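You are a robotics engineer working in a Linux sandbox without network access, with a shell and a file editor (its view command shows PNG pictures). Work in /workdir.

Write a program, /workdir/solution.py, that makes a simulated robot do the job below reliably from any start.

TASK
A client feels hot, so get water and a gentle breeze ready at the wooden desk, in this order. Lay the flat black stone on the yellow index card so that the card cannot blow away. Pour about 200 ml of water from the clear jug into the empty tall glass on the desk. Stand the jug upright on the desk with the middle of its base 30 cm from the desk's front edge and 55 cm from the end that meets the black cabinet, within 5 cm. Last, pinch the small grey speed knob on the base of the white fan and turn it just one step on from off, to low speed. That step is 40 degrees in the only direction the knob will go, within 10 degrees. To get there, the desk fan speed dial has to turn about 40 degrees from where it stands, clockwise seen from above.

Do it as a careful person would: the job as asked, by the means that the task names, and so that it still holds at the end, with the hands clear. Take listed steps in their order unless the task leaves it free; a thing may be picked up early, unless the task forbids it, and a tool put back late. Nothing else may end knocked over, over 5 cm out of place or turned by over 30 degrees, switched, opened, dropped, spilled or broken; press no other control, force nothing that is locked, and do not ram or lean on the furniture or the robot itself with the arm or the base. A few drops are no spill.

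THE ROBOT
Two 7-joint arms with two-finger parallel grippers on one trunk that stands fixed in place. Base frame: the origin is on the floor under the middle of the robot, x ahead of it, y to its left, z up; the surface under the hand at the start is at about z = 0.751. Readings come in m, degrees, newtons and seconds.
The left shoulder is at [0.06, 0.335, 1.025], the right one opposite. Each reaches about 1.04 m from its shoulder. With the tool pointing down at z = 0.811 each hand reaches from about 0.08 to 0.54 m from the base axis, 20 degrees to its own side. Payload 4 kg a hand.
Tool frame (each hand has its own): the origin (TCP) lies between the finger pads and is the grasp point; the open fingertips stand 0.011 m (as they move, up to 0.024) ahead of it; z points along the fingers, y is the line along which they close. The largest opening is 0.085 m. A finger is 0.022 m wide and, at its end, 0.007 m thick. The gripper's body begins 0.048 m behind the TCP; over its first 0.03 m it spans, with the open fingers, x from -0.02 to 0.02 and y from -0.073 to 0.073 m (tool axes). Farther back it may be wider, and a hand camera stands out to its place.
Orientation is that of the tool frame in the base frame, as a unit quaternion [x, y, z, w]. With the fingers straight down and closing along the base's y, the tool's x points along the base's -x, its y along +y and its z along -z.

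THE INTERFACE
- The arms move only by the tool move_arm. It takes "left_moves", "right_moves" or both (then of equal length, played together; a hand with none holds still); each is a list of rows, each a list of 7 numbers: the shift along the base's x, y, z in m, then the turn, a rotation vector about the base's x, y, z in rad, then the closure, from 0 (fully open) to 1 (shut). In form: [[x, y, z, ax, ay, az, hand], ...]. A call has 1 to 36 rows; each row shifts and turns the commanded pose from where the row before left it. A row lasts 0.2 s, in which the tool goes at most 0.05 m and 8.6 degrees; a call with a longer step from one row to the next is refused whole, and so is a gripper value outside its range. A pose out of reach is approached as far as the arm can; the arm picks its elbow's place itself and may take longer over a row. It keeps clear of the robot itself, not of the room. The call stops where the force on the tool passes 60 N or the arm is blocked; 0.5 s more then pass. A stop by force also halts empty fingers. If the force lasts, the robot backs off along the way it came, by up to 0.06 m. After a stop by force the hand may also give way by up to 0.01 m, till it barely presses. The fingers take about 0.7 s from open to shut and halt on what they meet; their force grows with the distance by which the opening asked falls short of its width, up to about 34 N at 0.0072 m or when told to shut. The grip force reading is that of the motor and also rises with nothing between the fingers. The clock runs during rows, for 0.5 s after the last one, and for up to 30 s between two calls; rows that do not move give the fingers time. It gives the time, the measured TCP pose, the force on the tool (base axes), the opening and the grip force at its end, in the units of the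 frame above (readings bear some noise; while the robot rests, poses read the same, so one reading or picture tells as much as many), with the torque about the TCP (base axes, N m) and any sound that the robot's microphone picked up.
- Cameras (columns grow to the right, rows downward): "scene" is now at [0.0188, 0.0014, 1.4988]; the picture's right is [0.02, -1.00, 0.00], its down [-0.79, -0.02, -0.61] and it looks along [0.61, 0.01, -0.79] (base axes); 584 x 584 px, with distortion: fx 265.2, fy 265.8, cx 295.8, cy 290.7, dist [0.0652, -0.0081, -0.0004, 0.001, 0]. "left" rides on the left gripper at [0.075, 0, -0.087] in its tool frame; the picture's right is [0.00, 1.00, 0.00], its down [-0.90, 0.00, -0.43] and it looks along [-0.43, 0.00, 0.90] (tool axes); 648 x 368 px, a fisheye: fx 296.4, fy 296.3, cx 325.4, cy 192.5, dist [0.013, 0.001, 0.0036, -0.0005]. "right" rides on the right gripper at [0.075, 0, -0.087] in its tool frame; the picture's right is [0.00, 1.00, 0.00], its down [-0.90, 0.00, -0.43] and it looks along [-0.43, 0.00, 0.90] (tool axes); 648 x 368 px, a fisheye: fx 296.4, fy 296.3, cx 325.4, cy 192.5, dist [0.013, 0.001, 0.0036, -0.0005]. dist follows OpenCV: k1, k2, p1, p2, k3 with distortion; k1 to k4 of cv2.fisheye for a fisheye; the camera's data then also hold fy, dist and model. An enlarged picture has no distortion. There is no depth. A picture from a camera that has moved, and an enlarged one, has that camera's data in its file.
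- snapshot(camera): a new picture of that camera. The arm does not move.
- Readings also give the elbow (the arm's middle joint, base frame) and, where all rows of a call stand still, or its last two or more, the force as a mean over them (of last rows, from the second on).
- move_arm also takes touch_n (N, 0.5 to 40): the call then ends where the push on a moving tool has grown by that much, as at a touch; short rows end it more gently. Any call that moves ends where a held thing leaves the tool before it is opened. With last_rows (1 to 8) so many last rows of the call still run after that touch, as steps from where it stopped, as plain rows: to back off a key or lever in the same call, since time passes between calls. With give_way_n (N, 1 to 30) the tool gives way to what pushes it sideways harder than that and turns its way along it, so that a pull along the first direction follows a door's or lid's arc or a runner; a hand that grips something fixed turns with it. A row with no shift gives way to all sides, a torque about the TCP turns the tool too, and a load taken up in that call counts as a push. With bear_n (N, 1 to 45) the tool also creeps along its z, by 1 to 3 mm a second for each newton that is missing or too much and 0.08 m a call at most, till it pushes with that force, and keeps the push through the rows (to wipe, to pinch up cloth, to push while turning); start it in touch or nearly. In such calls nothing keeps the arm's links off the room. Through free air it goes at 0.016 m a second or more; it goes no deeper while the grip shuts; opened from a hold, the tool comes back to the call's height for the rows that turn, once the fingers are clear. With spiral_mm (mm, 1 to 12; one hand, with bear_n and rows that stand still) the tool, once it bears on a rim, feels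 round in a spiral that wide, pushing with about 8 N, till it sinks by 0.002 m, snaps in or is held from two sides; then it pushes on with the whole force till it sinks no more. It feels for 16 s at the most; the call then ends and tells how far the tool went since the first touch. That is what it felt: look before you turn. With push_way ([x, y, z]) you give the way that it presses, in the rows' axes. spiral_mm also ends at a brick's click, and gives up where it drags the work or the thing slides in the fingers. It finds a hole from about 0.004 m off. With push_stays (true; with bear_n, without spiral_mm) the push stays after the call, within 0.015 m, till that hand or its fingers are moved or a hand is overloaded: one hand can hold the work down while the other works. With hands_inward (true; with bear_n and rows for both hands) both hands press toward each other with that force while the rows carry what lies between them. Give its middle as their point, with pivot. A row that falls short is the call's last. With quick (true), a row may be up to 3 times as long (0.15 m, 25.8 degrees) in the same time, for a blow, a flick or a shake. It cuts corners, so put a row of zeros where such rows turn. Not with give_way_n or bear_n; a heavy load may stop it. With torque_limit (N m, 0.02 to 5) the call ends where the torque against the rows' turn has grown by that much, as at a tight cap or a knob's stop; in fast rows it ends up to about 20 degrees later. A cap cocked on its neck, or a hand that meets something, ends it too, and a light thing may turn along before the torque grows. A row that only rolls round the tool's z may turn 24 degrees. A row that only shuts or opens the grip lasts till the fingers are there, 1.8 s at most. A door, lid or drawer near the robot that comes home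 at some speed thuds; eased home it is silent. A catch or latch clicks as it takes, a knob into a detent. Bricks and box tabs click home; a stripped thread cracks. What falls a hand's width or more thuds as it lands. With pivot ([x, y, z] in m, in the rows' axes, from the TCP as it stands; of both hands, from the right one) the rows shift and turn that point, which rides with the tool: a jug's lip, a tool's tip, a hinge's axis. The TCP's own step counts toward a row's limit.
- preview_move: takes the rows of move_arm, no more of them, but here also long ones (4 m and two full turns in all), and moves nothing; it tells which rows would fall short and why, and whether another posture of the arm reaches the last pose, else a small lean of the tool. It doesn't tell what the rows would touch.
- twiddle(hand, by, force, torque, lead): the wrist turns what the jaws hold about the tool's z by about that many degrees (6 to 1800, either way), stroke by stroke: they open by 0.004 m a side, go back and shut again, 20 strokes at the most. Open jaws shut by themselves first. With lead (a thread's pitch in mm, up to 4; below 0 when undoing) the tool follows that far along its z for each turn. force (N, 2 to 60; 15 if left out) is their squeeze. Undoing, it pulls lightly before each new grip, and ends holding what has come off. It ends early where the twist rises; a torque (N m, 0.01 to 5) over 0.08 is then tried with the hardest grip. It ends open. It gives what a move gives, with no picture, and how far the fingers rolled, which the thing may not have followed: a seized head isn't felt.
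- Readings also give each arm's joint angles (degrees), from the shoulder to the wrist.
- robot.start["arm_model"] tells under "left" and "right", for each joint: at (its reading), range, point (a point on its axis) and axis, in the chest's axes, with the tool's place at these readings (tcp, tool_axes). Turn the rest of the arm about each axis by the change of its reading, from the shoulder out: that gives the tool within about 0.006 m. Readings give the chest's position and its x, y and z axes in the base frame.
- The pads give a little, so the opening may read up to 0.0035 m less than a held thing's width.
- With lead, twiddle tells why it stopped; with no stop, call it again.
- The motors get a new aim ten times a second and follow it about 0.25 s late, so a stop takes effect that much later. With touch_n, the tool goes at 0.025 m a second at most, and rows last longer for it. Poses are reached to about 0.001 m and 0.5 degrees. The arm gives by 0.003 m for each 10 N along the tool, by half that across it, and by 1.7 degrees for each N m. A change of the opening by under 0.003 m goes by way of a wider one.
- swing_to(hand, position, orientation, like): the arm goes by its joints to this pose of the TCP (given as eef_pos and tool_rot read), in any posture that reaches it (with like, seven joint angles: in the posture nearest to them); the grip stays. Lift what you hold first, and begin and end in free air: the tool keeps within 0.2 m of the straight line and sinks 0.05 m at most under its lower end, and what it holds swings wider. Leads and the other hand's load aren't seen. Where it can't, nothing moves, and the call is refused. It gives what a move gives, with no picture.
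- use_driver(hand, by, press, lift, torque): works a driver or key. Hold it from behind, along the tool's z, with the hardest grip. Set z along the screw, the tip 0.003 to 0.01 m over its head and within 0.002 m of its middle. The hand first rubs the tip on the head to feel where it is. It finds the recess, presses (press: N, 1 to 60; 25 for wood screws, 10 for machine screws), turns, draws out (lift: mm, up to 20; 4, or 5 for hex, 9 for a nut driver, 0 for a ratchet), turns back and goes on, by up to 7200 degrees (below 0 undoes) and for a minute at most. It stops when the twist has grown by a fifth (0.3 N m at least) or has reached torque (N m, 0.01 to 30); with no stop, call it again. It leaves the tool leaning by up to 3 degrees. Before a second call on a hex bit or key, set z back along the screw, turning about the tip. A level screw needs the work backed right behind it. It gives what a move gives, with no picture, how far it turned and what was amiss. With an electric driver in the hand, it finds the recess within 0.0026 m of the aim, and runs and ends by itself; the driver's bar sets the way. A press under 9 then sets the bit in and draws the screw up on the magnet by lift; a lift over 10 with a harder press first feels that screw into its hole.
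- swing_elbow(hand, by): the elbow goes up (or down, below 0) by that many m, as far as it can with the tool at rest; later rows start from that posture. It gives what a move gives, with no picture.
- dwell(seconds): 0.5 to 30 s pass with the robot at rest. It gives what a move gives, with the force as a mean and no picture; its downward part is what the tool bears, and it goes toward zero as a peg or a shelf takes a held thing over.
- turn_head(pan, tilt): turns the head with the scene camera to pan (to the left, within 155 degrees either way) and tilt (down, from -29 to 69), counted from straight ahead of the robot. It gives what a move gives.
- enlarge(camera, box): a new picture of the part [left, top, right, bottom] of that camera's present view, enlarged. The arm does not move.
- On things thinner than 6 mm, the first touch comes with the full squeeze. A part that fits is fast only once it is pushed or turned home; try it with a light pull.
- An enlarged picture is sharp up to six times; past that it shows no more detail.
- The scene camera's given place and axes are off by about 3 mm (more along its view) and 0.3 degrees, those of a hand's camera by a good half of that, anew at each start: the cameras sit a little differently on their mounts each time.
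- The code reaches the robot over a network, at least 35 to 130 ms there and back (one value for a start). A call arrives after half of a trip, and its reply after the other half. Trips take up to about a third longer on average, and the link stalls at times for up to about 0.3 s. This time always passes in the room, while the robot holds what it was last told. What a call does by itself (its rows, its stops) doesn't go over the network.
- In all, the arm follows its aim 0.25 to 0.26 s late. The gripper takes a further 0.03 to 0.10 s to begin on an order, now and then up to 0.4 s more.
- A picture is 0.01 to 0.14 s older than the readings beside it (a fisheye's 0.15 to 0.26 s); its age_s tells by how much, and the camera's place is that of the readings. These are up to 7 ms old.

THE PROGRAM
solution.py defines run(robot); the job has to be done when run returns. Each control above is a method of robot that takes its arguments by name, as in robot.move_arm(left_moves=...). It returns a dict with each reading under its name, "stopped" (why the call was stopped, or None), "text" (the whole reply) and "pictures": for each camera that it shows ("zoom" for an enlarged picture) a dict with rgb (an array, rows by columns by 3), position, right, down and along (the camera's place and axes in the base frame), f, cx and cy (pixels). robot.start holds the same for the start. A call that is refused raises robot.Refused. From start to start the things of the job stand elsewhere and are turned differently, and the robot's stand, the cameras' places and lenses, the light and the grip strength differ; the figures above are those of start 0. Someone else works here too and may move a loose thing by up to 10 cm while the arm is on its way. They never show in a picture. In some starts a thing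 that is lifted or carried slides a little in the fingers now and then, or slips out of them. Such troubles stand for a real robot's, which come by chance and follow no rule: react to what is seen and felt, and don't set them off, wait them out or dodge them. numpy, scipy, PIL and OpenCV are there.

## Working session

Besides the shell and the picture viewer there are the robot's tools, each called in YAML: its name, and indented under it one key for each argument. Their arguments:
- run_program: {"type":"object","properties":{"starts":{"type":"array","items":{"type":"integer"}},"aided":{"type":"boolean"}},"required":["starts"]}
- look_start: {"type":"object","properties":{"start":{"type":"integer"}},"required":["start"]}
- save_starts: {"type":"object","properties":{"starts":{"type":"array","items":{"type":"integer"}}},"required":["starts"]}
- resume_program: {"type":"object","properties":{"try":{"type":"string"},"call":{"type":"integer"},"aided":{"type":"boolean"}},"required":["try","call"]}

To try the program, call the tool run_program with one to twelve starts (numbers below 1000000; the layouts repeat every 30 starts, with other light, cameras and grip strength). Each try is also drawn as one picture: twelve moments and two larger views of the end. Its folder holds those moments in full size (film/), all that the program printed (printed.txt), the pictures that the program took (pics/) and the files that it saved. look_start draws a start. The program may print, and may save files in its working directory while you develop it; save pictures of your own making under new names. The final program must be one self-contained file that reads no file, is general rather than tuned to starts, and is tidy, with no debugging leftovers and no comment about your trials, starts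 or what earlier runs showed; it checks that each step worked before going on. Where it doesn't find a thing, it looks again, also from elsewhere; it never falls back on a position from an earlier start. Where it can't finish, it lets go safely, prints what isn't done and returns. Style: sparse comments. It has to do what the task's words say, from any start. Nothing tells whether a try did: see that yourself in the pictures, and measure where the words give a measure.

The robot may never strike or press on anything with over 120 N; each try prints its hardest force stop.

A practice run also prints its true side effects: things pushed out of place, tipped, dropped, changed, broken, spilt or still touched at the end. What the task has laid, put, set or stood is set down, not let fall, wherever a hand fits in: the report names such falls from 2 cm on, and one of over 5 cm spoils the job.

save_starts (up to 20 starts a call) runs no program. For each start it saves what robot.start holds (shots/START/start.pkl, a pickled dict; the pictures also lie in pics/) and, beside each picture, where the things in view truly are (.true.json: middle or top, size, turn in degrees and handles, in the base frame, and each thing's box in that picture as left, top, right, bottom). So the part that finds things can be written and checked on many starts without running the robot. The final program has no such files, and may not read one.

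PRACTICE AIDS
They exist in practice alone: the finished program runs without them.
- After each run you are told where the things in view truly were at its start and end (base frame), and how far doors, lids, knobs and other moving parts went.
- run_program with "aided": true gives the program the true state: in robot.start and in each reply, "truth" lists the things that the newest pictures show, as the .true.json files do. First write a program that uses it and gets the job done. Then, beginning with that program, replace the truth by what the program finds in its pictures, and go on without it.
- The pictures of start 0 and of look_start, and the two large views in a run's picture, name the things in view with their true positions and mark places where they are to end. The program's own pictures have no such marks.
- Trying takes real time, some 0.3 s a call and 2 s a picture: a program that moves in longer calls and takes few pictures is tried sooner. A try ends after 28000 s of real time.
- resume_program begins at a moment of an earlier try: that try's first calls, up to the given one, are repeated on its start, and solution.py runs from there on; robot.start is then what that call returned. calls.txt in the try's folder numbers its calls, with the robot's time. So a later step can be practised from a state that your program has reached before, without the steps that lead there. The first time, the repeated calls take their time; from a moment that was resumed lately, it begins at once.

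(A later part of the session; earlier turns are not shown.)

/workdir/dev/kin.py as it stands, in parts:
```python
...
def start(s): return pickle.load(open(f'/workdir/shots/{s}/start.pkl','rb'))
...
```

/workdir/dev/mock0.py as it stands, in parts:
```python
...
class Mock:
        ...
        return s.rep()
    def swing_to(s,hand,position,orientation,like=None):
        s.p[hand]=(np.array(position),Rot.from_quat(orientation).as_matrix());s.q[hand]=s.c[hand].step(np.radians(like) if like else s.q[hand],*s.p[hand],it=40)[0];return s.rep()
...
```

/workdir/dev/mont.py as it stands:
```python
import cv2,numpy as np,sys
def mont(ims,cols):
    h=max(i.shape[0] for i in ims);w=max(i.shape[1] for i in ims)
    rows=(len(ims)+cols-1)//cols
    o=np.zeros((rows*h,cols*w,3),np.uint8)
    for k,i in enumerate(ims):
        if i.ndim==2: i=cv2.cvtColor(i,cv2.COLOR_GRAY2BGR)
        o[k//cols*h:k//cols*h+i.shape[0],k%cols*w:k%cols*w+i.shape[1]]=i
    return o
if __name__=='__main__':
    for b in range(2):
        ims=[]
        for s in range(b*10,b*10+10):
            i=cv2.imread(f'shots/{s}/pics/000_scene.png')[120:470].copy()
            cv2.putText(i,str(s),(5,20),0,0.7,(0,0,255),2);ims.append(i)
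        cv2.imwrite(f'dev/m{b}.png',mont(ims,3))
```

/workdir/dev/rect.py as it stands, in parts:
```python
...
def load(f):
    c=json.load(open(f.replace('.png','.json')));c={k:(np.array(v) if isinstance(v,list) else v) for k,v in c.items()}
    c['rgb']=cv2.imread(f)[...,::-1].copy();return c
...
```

View /workdir/dev/a.png

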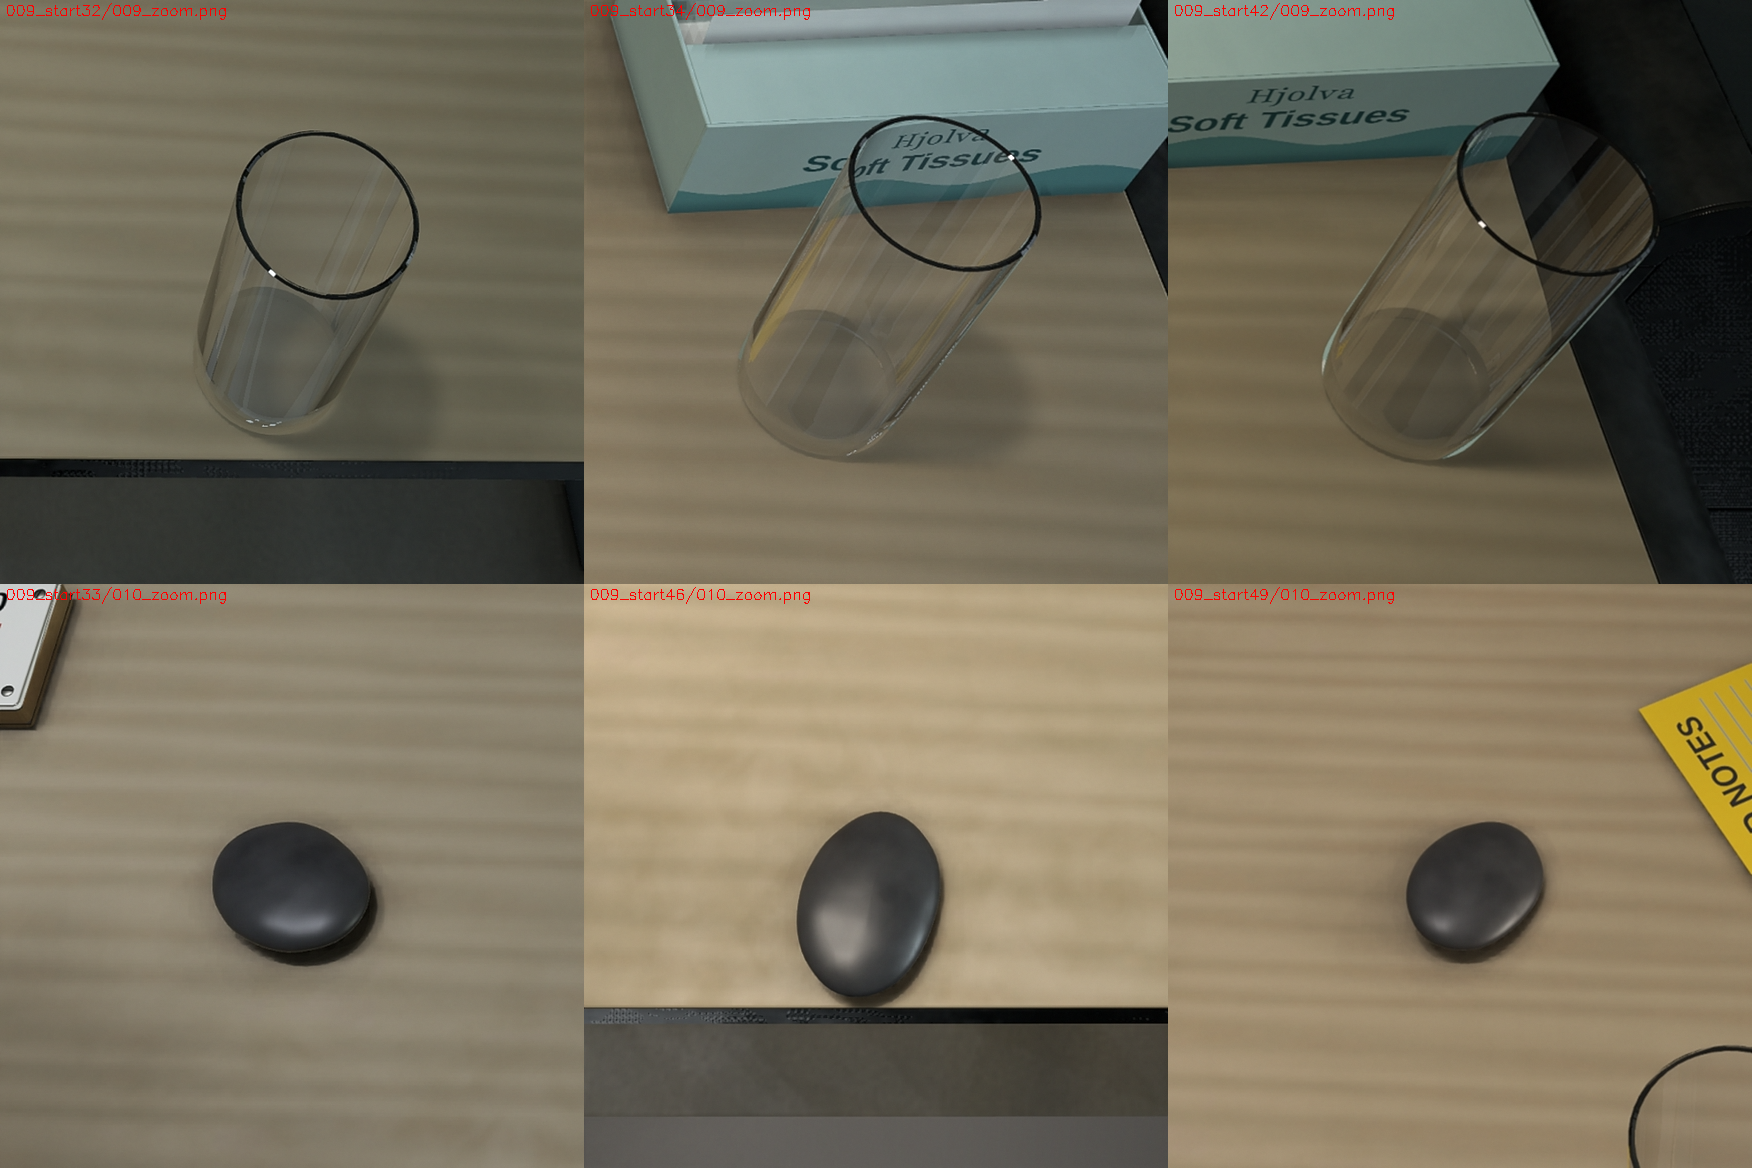

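View /workdir/dev/b.png

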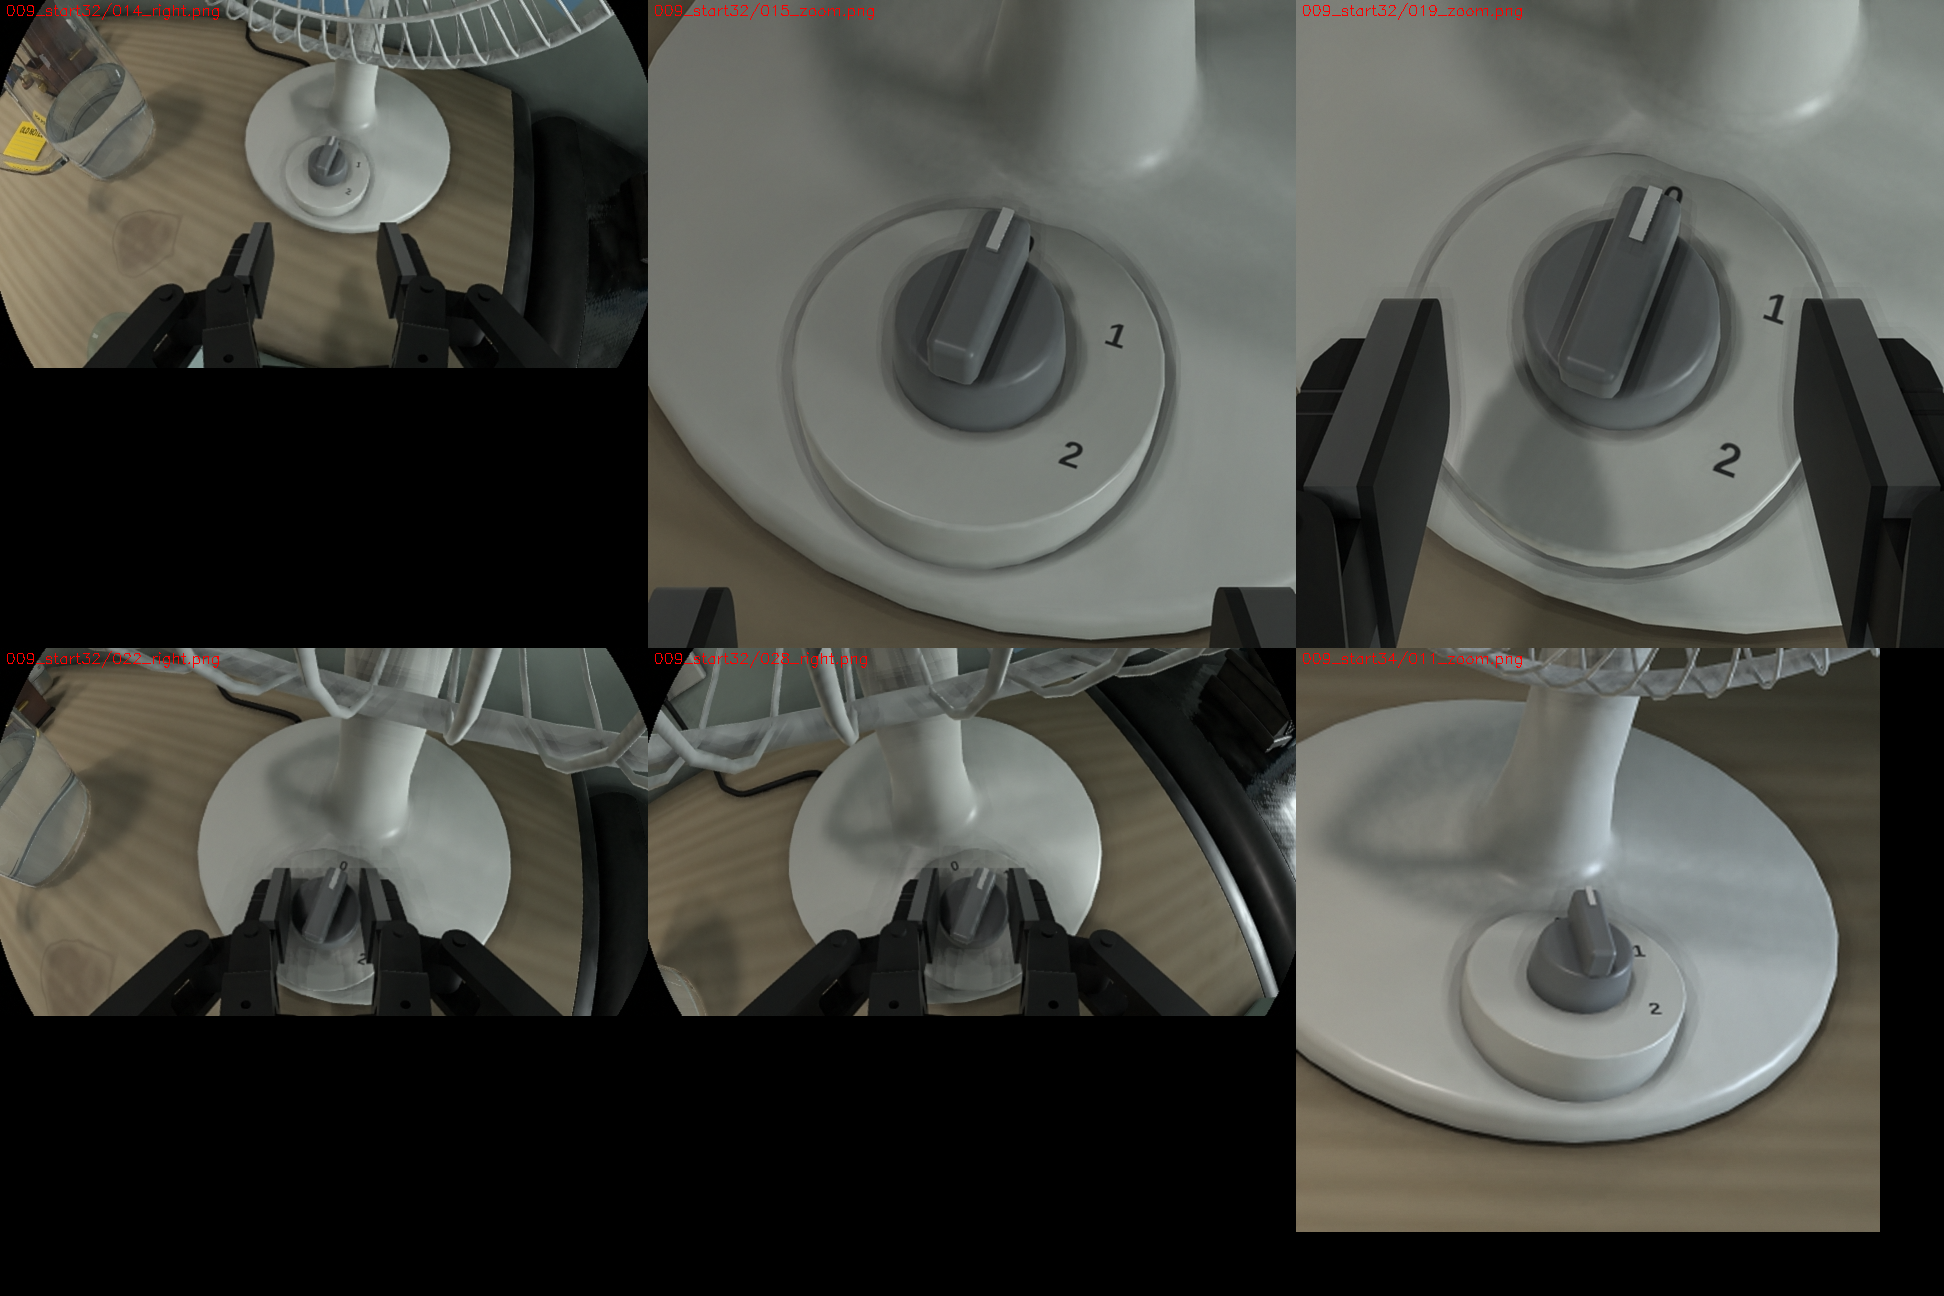

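```bash
mkdir -p /workdir/src; cd /workdir; cat > src/a_base.py <<'E'
"""Weights the card with the stone, pours a glass of water, stands the jug in its place and sets the fan to low."""
from dataclasses import dataclass

import cv2
import numpy as np
from numpy.linalg import inv, norm
from scipy import ndimage, stats
from scipy.spatial.transform import Rotation

DESK = 0.751
RNG = np.random.default_rng(0)


class Failed(Exception):
    """A step could not be done."""


# Poses are 4 x 4 matrices, or stacks of them. Angles are in degrees.

def shift(x=0.0, y=0.0, z=0.0):
    offset = np.stack(np.broadcast_arrays(x, y, z), -1)
    pose = np.tile(np.eye(4), offset.shape[:-1] + (1, 1))
    pose[..., :3, 3] = offset
    return pose


def turn(axis, degrees):
    i, j = {'x': (1, 2), 'y': (2, 0), 'z': (0, 1)}[axis]
    angle = np.radians(degrees)
    pose = shift(np.zeros_like(angle))
    pose[..., i, i] = pose[..., j, j] = np.cos(angle)
    pose[..., j, i], pose[..., i, j] = np.sin(angle), -np.sin(angle)
    return pose


def standing(x, y, heading=0.0):
    return shift(x, y, DESK) @ turn('z', heading)


def aimed(heading, pitch):
    """The tool pointing along heading and down by pitch, its camera on top."""
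    return turn('z', heading) @ turn('y', pitch + 90) @ turn('z', 180)


def place(pose):
    return pose[..., :3, 3]


def spot(pose):
    return pose[..., :2, 3]


def heading_of(pose):
    return np.degrees(np.arctan2(pose[..., 1, 0], pose[..., 0, 0]))


def wrapped(degrees, period=360):
    return (degrees + period / 2) % period - period / 2


def carried(pose, points):
    return points @ np.swapaxes(pose[..., :3, :3], -1, -2) + place(pose)[..., None, :]


def twist(start, end):
    """The shift and the rotation vector that lead from one pose to another."""
    spin = Rotation.from_matrix(end[..., :3, :3] @ np.swapaxes(start[..., :3, :3], -1, -2)).as_rotvec()
    return np.concatenate([place(end) - place(start), spin], -1)


def twisted(pose, by):
    moved = np.array(np.broadcast_to(pose, by.shape[:-1] + (4, 4)))
    moved[..., :3, :3] = Rotation.from_rotvec(by[..., 3:]).as_matrix() @ moved[..., :3, :3]
    moved[..., :3, 3] += by[..., :3]
    return moved


def combinations(*choices):
    return [grid.ravel() for grid in np.meshgrid(*choices, indexing='ij')]
E
cat > src/b_vision.py <<'E'


# Seeing

@dataclass(eq=False)
class Outline:
    """A closed curve on a thing: a dark line, or an edge with the lower shade inside."""
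    name: str
    points: np.ndarray
    shade: tuple
    contrast: float
    width: float
    line: bool = False
    period: float = 360
    enough: float = 0.5


AROUND = np.linspace(-np.pi, np.pi, 48, endpoint=False)


def ring(radius, height, squash=1.0):
    return np.stack(np.broadcast_arrays(radius * np.cos(AROUND), squash * radius * np.sin(AROUND), height), -1)


def oblong(length, width, height):
    corners = np.array([(-1, -1), (1, -1), (1, 1), (-1, 1), (-1, -1)]) * (length / 2, width / 2)
    sides = np.concatenate([np.linspace(a, b, 10)[1:-1] for a, b in zip(corners, corners[1:])])
    return np.column_stack([sides, np.full(len(sides), height)])


GREY, WARMTH = (0.3, 0.5, 0.2), (1, 0, -1)
SPOUT = np.exp(-(AROUND / 0.38) ** 2)
JUG = Outline('jug', ring(0.0495 + 0.0135 * SPOUT, 0.209), GREY, 0.35, 0.003, line=True)
GLASS = Outline('glass', ring(0.0333, 0.157), GREY, 0.35, 0.003, line=True, period=0)
STONE = Outline('stone', ring(0.037, 0.011, 0.757), (2, 0, -1), 0.8, 0.004, period=180)
CARD = Outline('card', oblong(0.127, 0.076, 0.002), (-0.5, -0.5, 1), 0.7, 0.005, period=180)
FAN = Outline('fan', ring(0.088, 0.006), WARMTH, 0.2, 0.005, period=0)
KNOB = Outline('knob', ring(0.0135, np.where(np.cos(AROUND) < 0, 0.036, 0.046)), GREY, 0.35, 0.002, period=0)


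class Picture:
    def __init__(self, data):
        self.data = data
        self.eye = np.array(data['position'], float)
        self.axes = np.array([data['right'], data['down'], data['along']], np.float32)
        self.light = np.log(data['rgb'].astype(np.float32) + 6)

    def project(self, points):
        data = self.data
        x, y, z = np.moveaxis((points - self.eye).astype(np.float32) @ self.axes.T, -1, 0)
        k = [float(value) for value in data.get('dist', ())]
        if data.get('model') == 'fisheye':
            radius = np.hypot(x, y) + 1e-9
            angle = np.arctan2(radius, z)
            scale = angle * np.polyval(k[::-1] + [1], angle ** 2) / radius
        else:
            scale = 1 / np.maximum(z, 1e-3)
            if k:
                scale *= np.polyval([k[4], k[1], k[0], 1], np.minimum((x * x + y * y) * scale ** 2, 4))
        pixels = [data['f'] * x * scale + data['cx'], data.get('fy', data['f']) * y * scale + data['cy']]
        return np.stack(pixels, -1).astype(np.float32)

    def sample(self, image, pixels):
        return cv2.remap(image, pixels, None, cv2.INTER_LINEAR, borderValue=(np.nan,) * 4)

    def scorer(self, outline, near, sharp):
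        """A function that tells, from 0 to 1, how much of the outline shows at each of some poses."""
        width = outline.width * (0.4 if sharp and not outline.line else 1)
        reach = max(1.3, width * self.data['f'] / max(0.1, norm(near - self.eye)))
        image = cv2.GaussianBlur(self.light @ np.float32(outline.shade), (0, 0), 0.35 * reach)

        def score(poses):
            pixels = self.project(carried(poses, outline.points))
            along = np.roll(pixels, -1, 1) - np.roll(pixels, 1, 1)
            out = along[..., ::-1] * np.float32([-reach, reach]) / (np.hypot(along[..., :1], along[..., 1:]) + 1e-6)
            inner, outer = self.sample(image, pixels - out), self.sample(image, pixels + out)
            contrast = np.minimum(inner, outer) - self.sample(image, pixels) if outline.line else outer - inner
            return np.tanh(np.fmax(contrast, 0) / outline.contrast).mean(1)
        return score


def climb(score, trials, step, rounds=14):
    """The best of the trials, bettered by ever smaller random steps, and its score."""
    for _ in range(rounds):
        best = trials[np.argsort(-score(trials))[:20]]
        trials = np.concatenate([best, np.repeat(best, 15, 0) + step * RNG.normal(size=(300, len(step)))])
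        step = 0.75 * step
    scores = score(trials)
    return trials[scores.argmax()], scores.max()


def match(picture, outline, near, reach, count=1):
    """The best places of the outline on the desk within reach of a spot, as (score, pose)."""
    middle = np.array([*near, DESK + outline.points[0, 2]])
    rough, sharp = (picture.scorer(outline, middle, flag) for flag in (False, True))
    pitch = outline.width * (0.8 if outline.line else 1.6)
    steps = np.arange(-reach, reach, pitch)
    headings = np.arange(0, 180, 15) if outline.period == 180 else [0]
    grid = np.column_stack(combinations(near[0] + steps, near[1] + steps, headings))
    scores = np.concatenate([rough(standing(*part.T)) for part in np.array_split(grid, len(grid) // 5000 + 1)])
    found = []
    for _ in range(count):
        seed = grid[scores.argmax()]
        scores[norm(grid[:, :2] - seed[:2], axis=1) < 0.04] = 0
        step = np.array([pitch, pitch, 10 if outline.period else 0])
        trials = seed + RNG.uniform(-1, 1, (3000, 3)) * (1.5 * pitch, 1.5 * pitch, outline.period / 2)
        best, score = climb(lambda v: sharp(standing(*v.T)), trials, step / 2)
        found.append((score, standing(*best)))
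    return sorted(found, key=lambda each: -each[0])
E
cat > dev/v1.py <<'E'
import sys,time,glob,pickle,json
sys.path.insert(0,'/workdir/dev')
from rect import load
from mont import mont
exec(open('/workdir/src/a_base.py').read()+open('/workdir/src/b_vision.py').read())
np.set_printoptions(precision=4,suppress=True,linewidth=170)
def truth_of(run):
    L=pickle.load(open(run+'/log.pkl','rb'))
    return {t['name']:t for t in [o for n,k,o,w,c in L if n=='snapshot'][0]['truth']}
def true_pose(T,o):
    t=T[{'jug':'water jug','glass':'tall glass','stone':'spa stone','card':'index card','knob':'desk fan speed dial','fan':'desk fan speed dial'}[o.name]]
    P=standing(*t['centre'][:2],t.get('yaw',0))
    if o.name=='jug': P=P@shift(-0.023)@turn('z',180)
    if o.name=='fan': P=P@shift(0.05)
    return P
def draw(pic,o,P,im=None,col=(0,0,255)):
    if im is None: im=np.clip(pic.data['rgb'][...,::-1]*1.4,0,255).astype(np.uint8).copy()
    for u in pic.project(carried(P,o.points)): cv2.circle(im,(int(round(u[0]*8)),int(round(u[1]*8))),8,col,-1,cv2.LINE_AA,3)
    return im
if __name__=='__main__':
  ims=[]
  for run in sorted(glob.glob('/workdir/runs/009_*')):
    T=truth_of(run);ov=Picture(load(run+'/pics/005_zoom.png'))
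    for o,n in ((JUG,8),(GLASS,9),(STONE,10),(CARD,5),(FAN,5),(KNOB,11)):
        P=true_pose(T,o);t=time.time()
        f=match(ov,o,(0.6,0),0.48,3) if o is not KNOB else []
        t=time.time()-t
        pic=Picture(load(run+f'/pics/{n:03d}_zoom.png'))
        s,Q=match(pic,o,spot(P)+(0.01,0.01),0.05)[0]
        print(run[-2:],o.name,f'{t:.1f}s',[(round(float(s),2),round(norm(spot(Q)-spot(P)),3)) for s,Q in f],'| zoom',round(s,2),spot(Q)-spot(P),round(wrapped(heading_of(Q)-heading_of(P),o.period or 1e-9),1))
        if run[-2:] in('33','42') : ims.append(draw(pic,o,Q))
  cv2.imwrite('/workdir/dev/a.png',mont(ims,4))
E
python3 dev/v1.py | sed 's/np.float64//g' | sort -k2,2 -s
```

```text
32 card 1.6s [(0.77, (0.006)), (0.77, (0.006)), (0.37, (0.031))] | zoom 0.77 [0.0055 0.0013] 0.4
33 card 0.9s [(0.73, (0.003)), (0.41, (0.014)), (0.4, (0.016))] | zoom 0.73 [-0.0012  0.0028] -0.3
34 card 1.0s [(0.74, (0.005)), (0.35, (0.042)), (0.34, (0.036))] | zoom 0.74 [-0.0032  0.0033] 0.6
36 card 0.9s [(0.75, (0.005)), (0.41, (0.019)), (0.36, (0.037))] | zoom 0.75 [0.0045 0.0016] 1.4
42 card 0.9s [(0.73, (0.006)), (0.41, (0.018)), (0.32, (0.04))] | zoom 0.73 [-0.0025 -0.0054] 0.6
43 card 0.8s [(0.72, (0.013)), (0.36, (0.042)), (0.32, (0.029))] | zoom 0.72 [-0.0127 -0.0008] -0.2
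46 card 0.9s [(0.76, (0.007)), (0.43, (0.02)), (0.43, (0.011))] | zoom 0.76 [-0.0055  0.0034] 0.3
49 card 1.3s [(0.73, (0.003)), (0.33, (0.036)), (0.32, (0.037))] | zoom 0.73 [-0.0014 -0.0026] -0.3
32 fan 0.5s [(0.42, (0.632)), (0.38, (0.235)), (0.34, (0.694))] | zoom 0.27 [-0.0058 -0.007 ] 0.0
33 fan 0.3s [(0.4, (0.24)), (0.38, (0.648)), (0.37, (0.222))] | zoom 0.26 [-0.0034  0.0166] 0.0
34 fan 0.3s [(0.41, (0.241)), (0.39, (0.637)), (0.39, (0.214))] | zoom 0.29 [-0.0099 -0.0035] 0.0
36 fan 0.2s [(0.42, (0.642)), (0.4, (0.65)), (0.35, (0.236))] | zoom 0.27 [-0.0024 -0.0033] 0.0
42 fan 0.2s [(0.4, (0.631)), (0.4, (0.241)), (0.34, (0.219))] | zoom 0.3 [-0.0069 -0.0149] 0.0
43 fan 0.3s [(0.42, (0.632)), (0.42, (0.251)), (0.39, (0.197))] | zoom 0.3 [-0.0214 -0.0068] 0.0
46 fan 0.2s [(0.41, (0.651)), (0.4, (0.245)), (0.38, (0.213))] | zoom 0.29 [-0.0113 -0.0102] 0.0
49 fan 0.4s [(0.4, (0.621)), (0.38, (0.241)), (0.34, (0.682))] | zoom 0.27 [0.035  0.0105] 0.0
32 glass 2.4s [(0.88, (0.002)), (0.44, (0.66)), (0.42, (0.766))] | zoom 0.95 [0.0017 0.    ] 0.0
33 glass 1.6s [(0.89, (0.002)), (0.43, (0.733)), (0.41, (0.831))] | zoom 0.97 [-0.0017  0.0016] -0.0
34 glass 1.3s [(0.72, (0.006)), (0.45, (0.796)), (0.34, (0.715))] | zoom 0.94 [-0.002   0.0052] -0.0
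36 glass 1.4s [(0.94, (0.004)), (0.46, (0.725)), (0.45, (0.831))] | zoom 0.98 [0.0032 0.0003] -0.0
42 glass 1.3s [(0.35, (0.002)), (0.3, (0.875)), (0.22, (0.385))] | zoom 0.54 [-0.0006 -0.0028] -0.0
43 glass 1.1s [(0.73, (0.008)), (0.44, (0.636)), (0.25, (0.622))] | zoom 0.96 [-0.0088 -0.0009] -0.0
46 glass 1.2s [(0.83, (0.007)), (0.37, (0.819)), (0.32, (0.72))] | zoom 0.97 [-0.0068  0.0022] -0.0
49 glass 1.2s [(0.68, (0.002)), (0.45, (0.667)), (0.22, (0.498))] | zoom 0.94 [-0.0003 -0.0026] 0.0
32 jug 2.1s [(0.59, (0.007)), (0.26, (0.083)), (0.23, (0.274))] | zoom 0.75 [ 0.0052 -0.001 ] -0.3
33 jug 1.5s [(0.61, (0.004)), (0.35, (0.256)), (0.25, (0.415))] | zoom 0.71 [-0.0005  0.0037] -5.5
34 jug 1.4s [(0.45, (0.01)), (0.34, (0.268)), (0.24, (0.368))] | zoom 0.52 [-0.0108  0.0018] -1.2
36 jug 1.2s [(0.65, (0.006)), (0.37, (0.215)), (0.29, (0.508))] | zoom 0.79 [0.0042 0.0018] 0.6
42 jug 1.3s [(0.54, (0.004)), (0.32, (0.151)), (0.24, (0.295))] | zoom 0.83 [-0.0029 -0.0042] 5.2
43 jug 1.2s [(0.41, (0.016)), (0.32, (0.195)), (0.23, (0.357))] | zoom 0.54 [-0.0172  0.0003] -10.4
46 jug 1.1s [(0.52, (0.005)), (0.34, (0.19)), (0.21, (0.403))] | zoom 0.77 [-0.005   0.0028] -0.9
49 jug 1.2s [(0.3, (0.007)), (0.3, (0.135)), (0.19, (0.478))] | zoom 0.52 [-0.0069 -0.003 ] 7.2
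32 knob 0.0s [] | zoom 0.38 [0.0001 0.0019] 0.0
33 knob 0.0s [] | zoom 0.39 [-0.0039  0.0022] 0.0
34 knob 0.0s [] | zoom 0.37 [-0.0094  0.007 ] 0.0
36 knob 0.0s [] | zoom 0.39 [0.0011 0.0019] 0.0
42 knob 0.0s [] | zoom 0.39 [-0.0064 -0.003 ] 0.0
43 knob 0.0s [] | zoom 0.39 [-0.0204  0.004 ] 0.0
46 knob 0.0s [] | zoom 0.39 [-0.0115  0.0031] 0.0
49 knob 0.0s [] | zoom 0.39 [-0.0047 -0.    ] 0.0
32 stone 2.6s [(0.81, (0.001)), (0.72, (0.658)), (0.46, (0.497))] | zoom 0.76 [-0.001  -0.0007] 4.8
33 stone 2.3s [(0.82, (0.005)), (0.66, (0.522)), (0.49, (0.732))] | zoom 0.79 [-0.0055 -0.0013] -2.4
34 stone 2.1s [(0.82, (0.003)), (0.69, (0.567)), (0.52, (0.67))] | zoom 0.67 [-0.0056 -0.0026] 4.4
36 stone 1.8s [(0.8, (0.002)), (0.66, (0.739)), (0.52, (0.59))] | zoom 0.64 [-0.0007 -0.0007] -1.9
42 stone 1.8s [(0.85, (0.008)), (0.67, (0.559)), (0.49, (0.89))] | zoom 0.59 [-0.0032 -0.0116] -24.7
43 stone 1.8s [(0.82, (0.014)), (0.66, (0.441)), (0.48, (0.786))] | zoom 0.64 [-0.0116 -0.003 ] -6.3
46 stone 1.7s [(0.78, (0.008)), (0.65, (0.752)), (0.51, (0.731))] | zoom 0.78 [-0.0079  0.0023] 0.4
49 stone 2.2s [(0.73, (0.007)), (0.69, (0.523)), (0.48, (0.505))] | zoom 0.69 [-0.0057 -0.0052] 10.6
```

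View /workdir/dev/a.png

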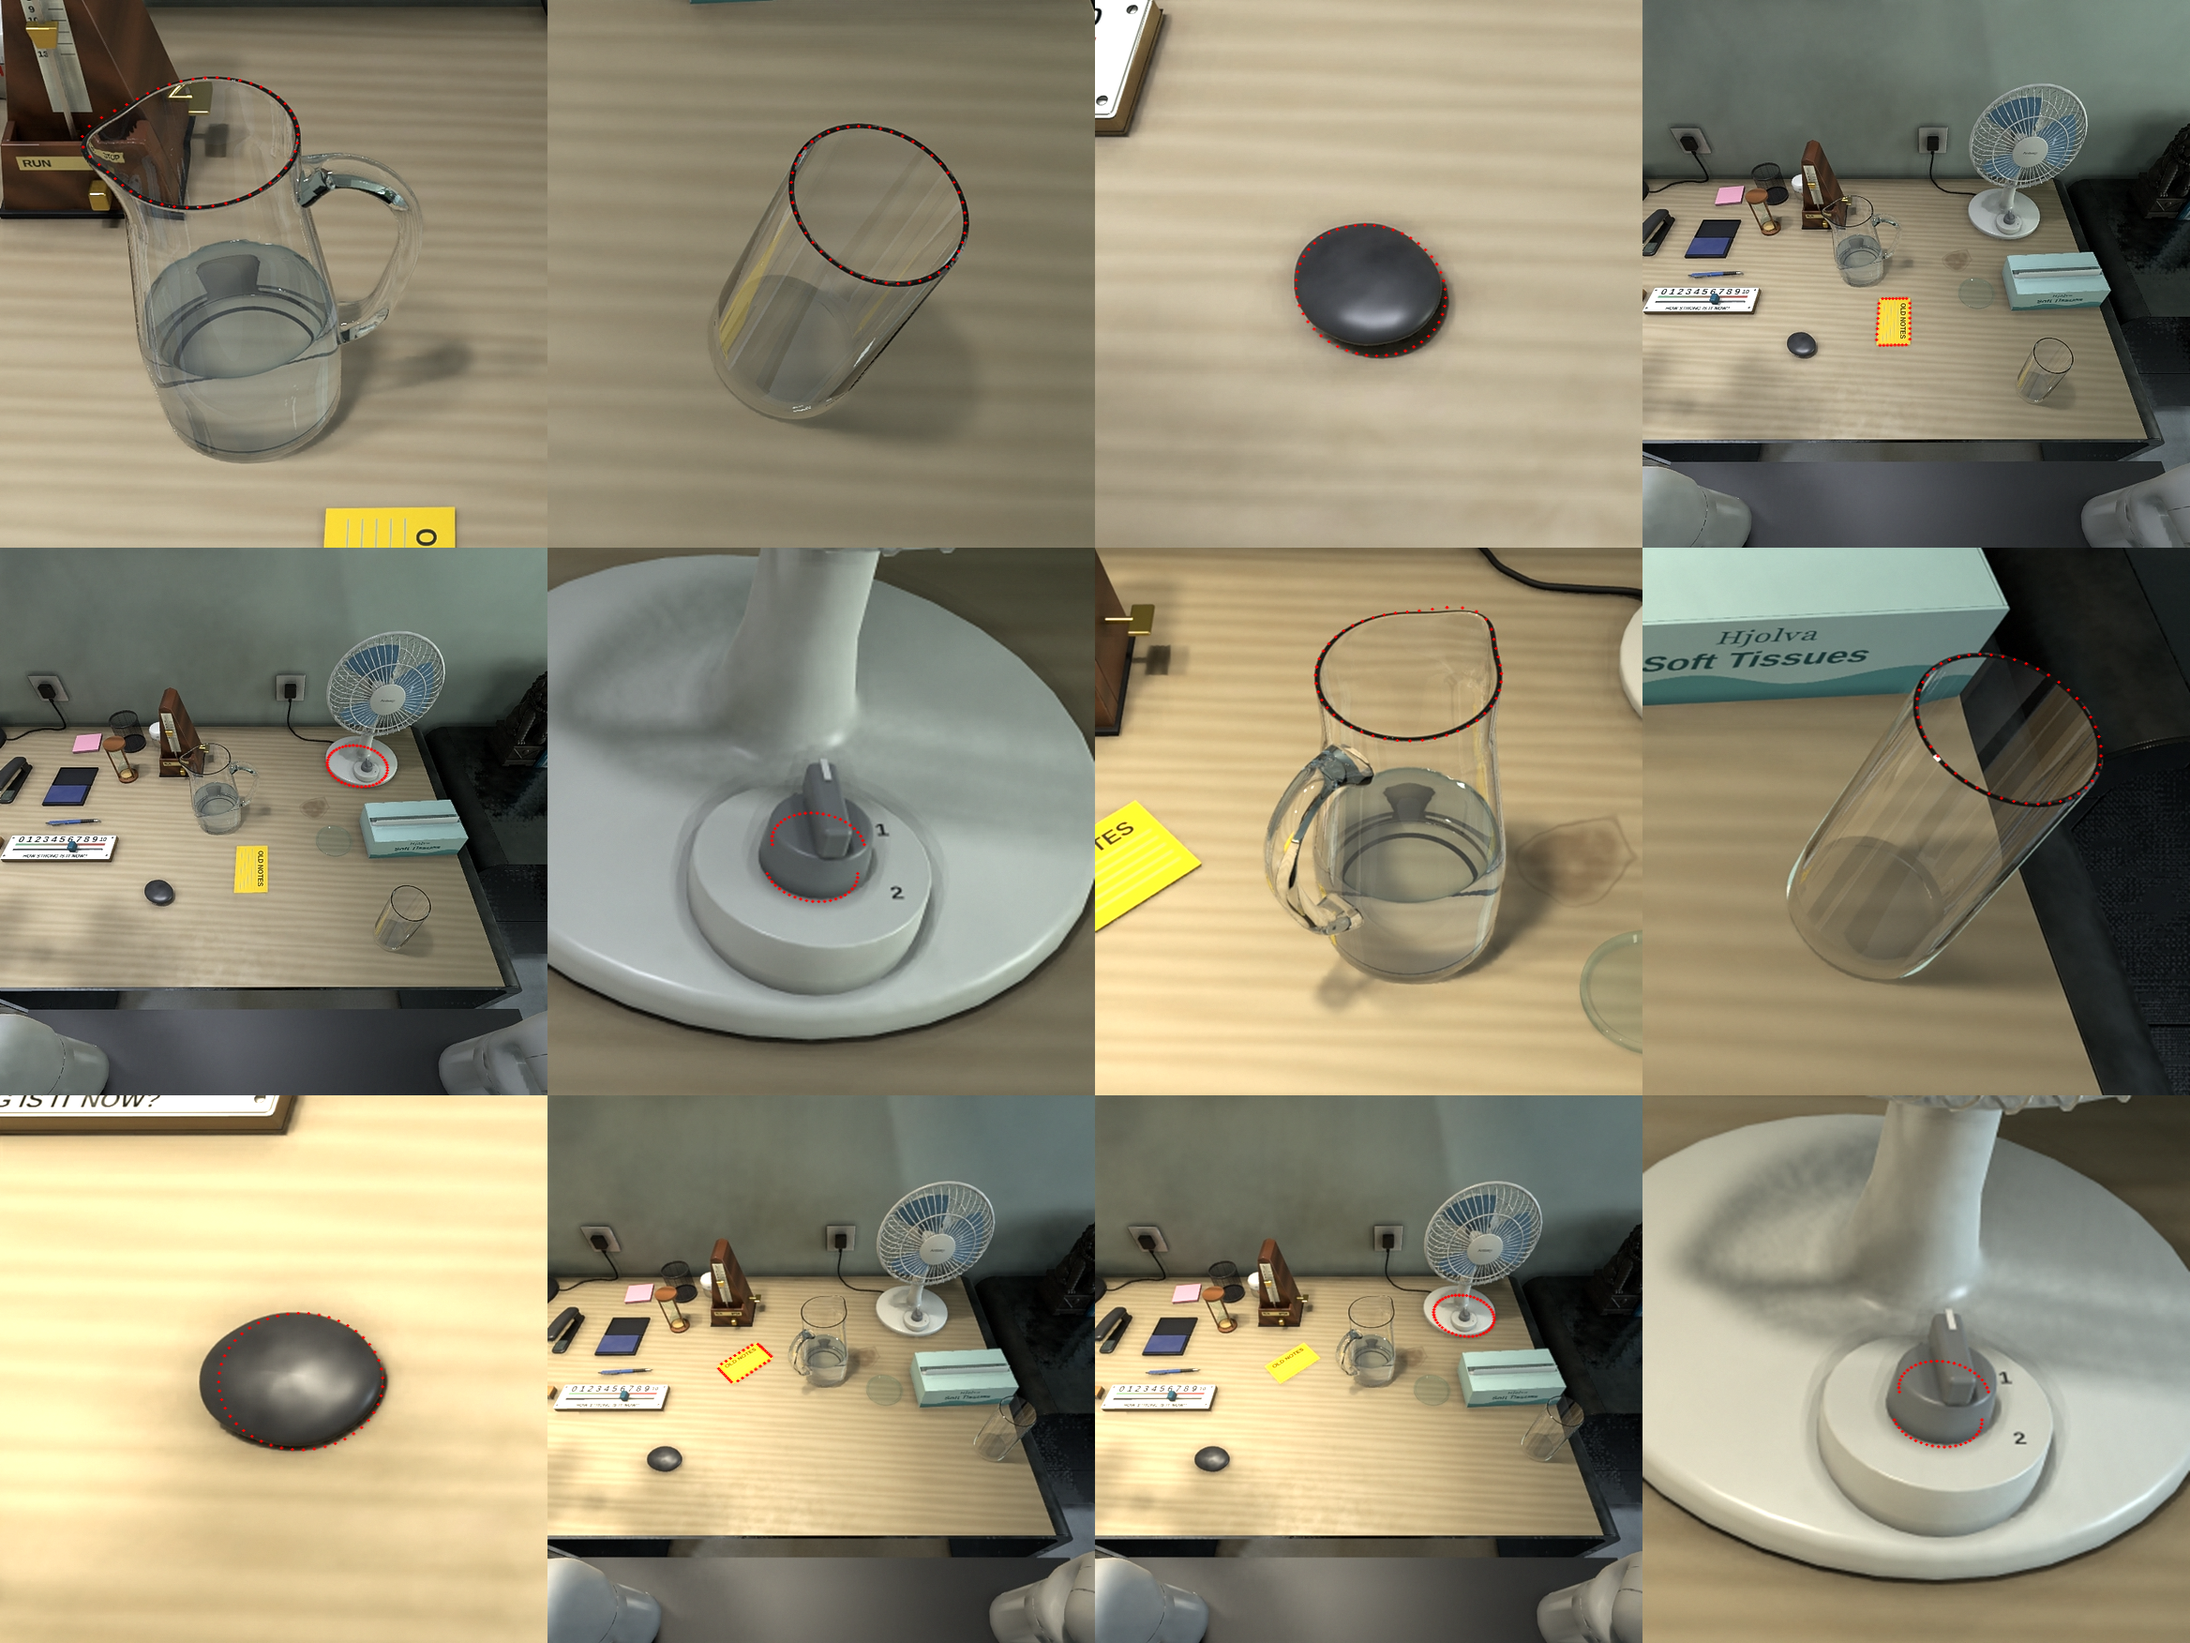

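```bash
cd /workdir; cat > dev/cal.py <<'E'
from v1 import *
from scipy.optimize import minimize
import dataclasses
runs=sorted(glob.glob('/workdir/runs/009_*'))
def calib(o,n,make,x0,sc,fixyaw=True,sharp=True):
    data=[]
    for run in runs:
        T=truth_of(run);pic=Picture(load(run+f'/pics/{n:03d}_zoom.png'));P=true_pose(T,o)
        if o.name in('knob','fan'): P=standing(*spot(P))
        oo=dataclasses.replace(o,points=make(x0))
        data.append([pic,P,pic.scorer(oo,place(P),sharp),oo,np.zeros(2)])
    x=np.array(x0,float)
    for it in range(4):
        for d in data:
            d[3].points=make(x)
            d[4],s=climb(lambda v:d[2](shift(v[:,0],v[:,1])@d[1]),d[4]+RNG.uniform(-1,1,(2000,2))*(0.022 if it==0 else 0.003),np.array([0.001,0.001]))
        def f(u):
            t=0
            for i,d in enumerate(data):
                d[3].points=make(x+u[:len(x)]*sc);t+=d[2]((shift(*(d[4]+u[len(x):]*0.001))@d[1])[None])[0]
            return -t/len(data)
        r=minimize(f,np.zeros(len(x)+2),method='Powell',options=dict(xtol=0.01,ftol=1e-5));x=x+r.x[:len(x)]*sc
        for d in data: d[4]=d[4]+r.x[len(x):]*0.001
    print(o.name,x,-r.fun,'\n',np.array([d[4] for d in data]).T)
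    return [draw(d[0],dataclasses.replace(o,points=make(x)),shift(*d[4])@d[1]) for d in data]
def jug(x):
    S=np.exp(-(AROUND/x[2])**2);S2=np.exp(-(AROUND/x[4])**2);return ring(x[0]+x[1]*S,0.209-x[3]*S2)
a=calib(JUG,8,jug,[0.0495,0.0135,0.38,0.003,0.38],np.array([0.001,0.001,0.03,0.001,0.03]))
calib(GLASS,9,lambda x:ring(x[0],0.157),[0.0333],np.array([0.001]))
b=calib(STONE,10,lambda x:ring(x[0],0.011,x[1]/x[0]),[0.038,0.029],np.array([0.001,0.001]))
c=calib(FAN,5,lambda x:ring(x[0],0.006),[0.1],np.array([0.002]),sharp=False)
d=calib(KNOB,11,lambda x:ring(x[0], np.where(np.cos(AROUND) < 0, 0.036, x[1])),[0.0157,0.048],np.array([0.001,0.001]))
cv2.imwrite('/workdir/dev/a.png',mont(a[1:6:2]+a[7:]+b[4:8]+c[:2]+d[:2],4))
E
cd dev; python3 cal.py
```

```text
jug [ 0.0488  0.0131  0.3458 -0.0005  0.8052] 0.78379446 
 [[ 0.0049 -0.0012 -0.0124  0.0035 -0.0027 -0.0179 -0.005  -0.006 ]
 [-0.0011  0.0028  0.003   0.0016 -0.004  -0.0006  0.0027 -0.003 ]]
glass [0.0332] 0.920789 
 [[ 0.0017 -0.0017 -0.0019  0.0031 -0.0005 -0.0088 -0.0068 -0.0002]
 [-0.0001  0.0017  0.0052  0.0003 -0.0025 -0.0009  0.0022 -0.0026]]
stone [0.0385 0.0283] 0.7032099 
 [[-0.0012 -0.0056 -0.0042  0.0008 -0.0048 -0.0124 -0.0092 -0.0061]
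 [-0.0007 -0.0015 -0.0022 -0.001  -0.0097 -0.0045  0.0019 -0.0048]]
fan [0.1083] 0.7498923 
 [[ 0.0195  0.0182  0.0115  0.0236  0.0155 -0.0004  0.0098  0.0157]
 [-0.002   0.002   0.0053  0.0012 -0.0051  0.0018  0.0016 -0.004 ]]
knob [0.0152 0.0501] 0.63513345 
 [[ 0.0005 -0.0016 -0.0074  0.0032 -0.0042 -0.0185 -0.0092 -0.0041]
 [-0.0005  0.0017  0.0066  0.0015 -0.0034  0.0035  0.0027 -0.0023]]
```

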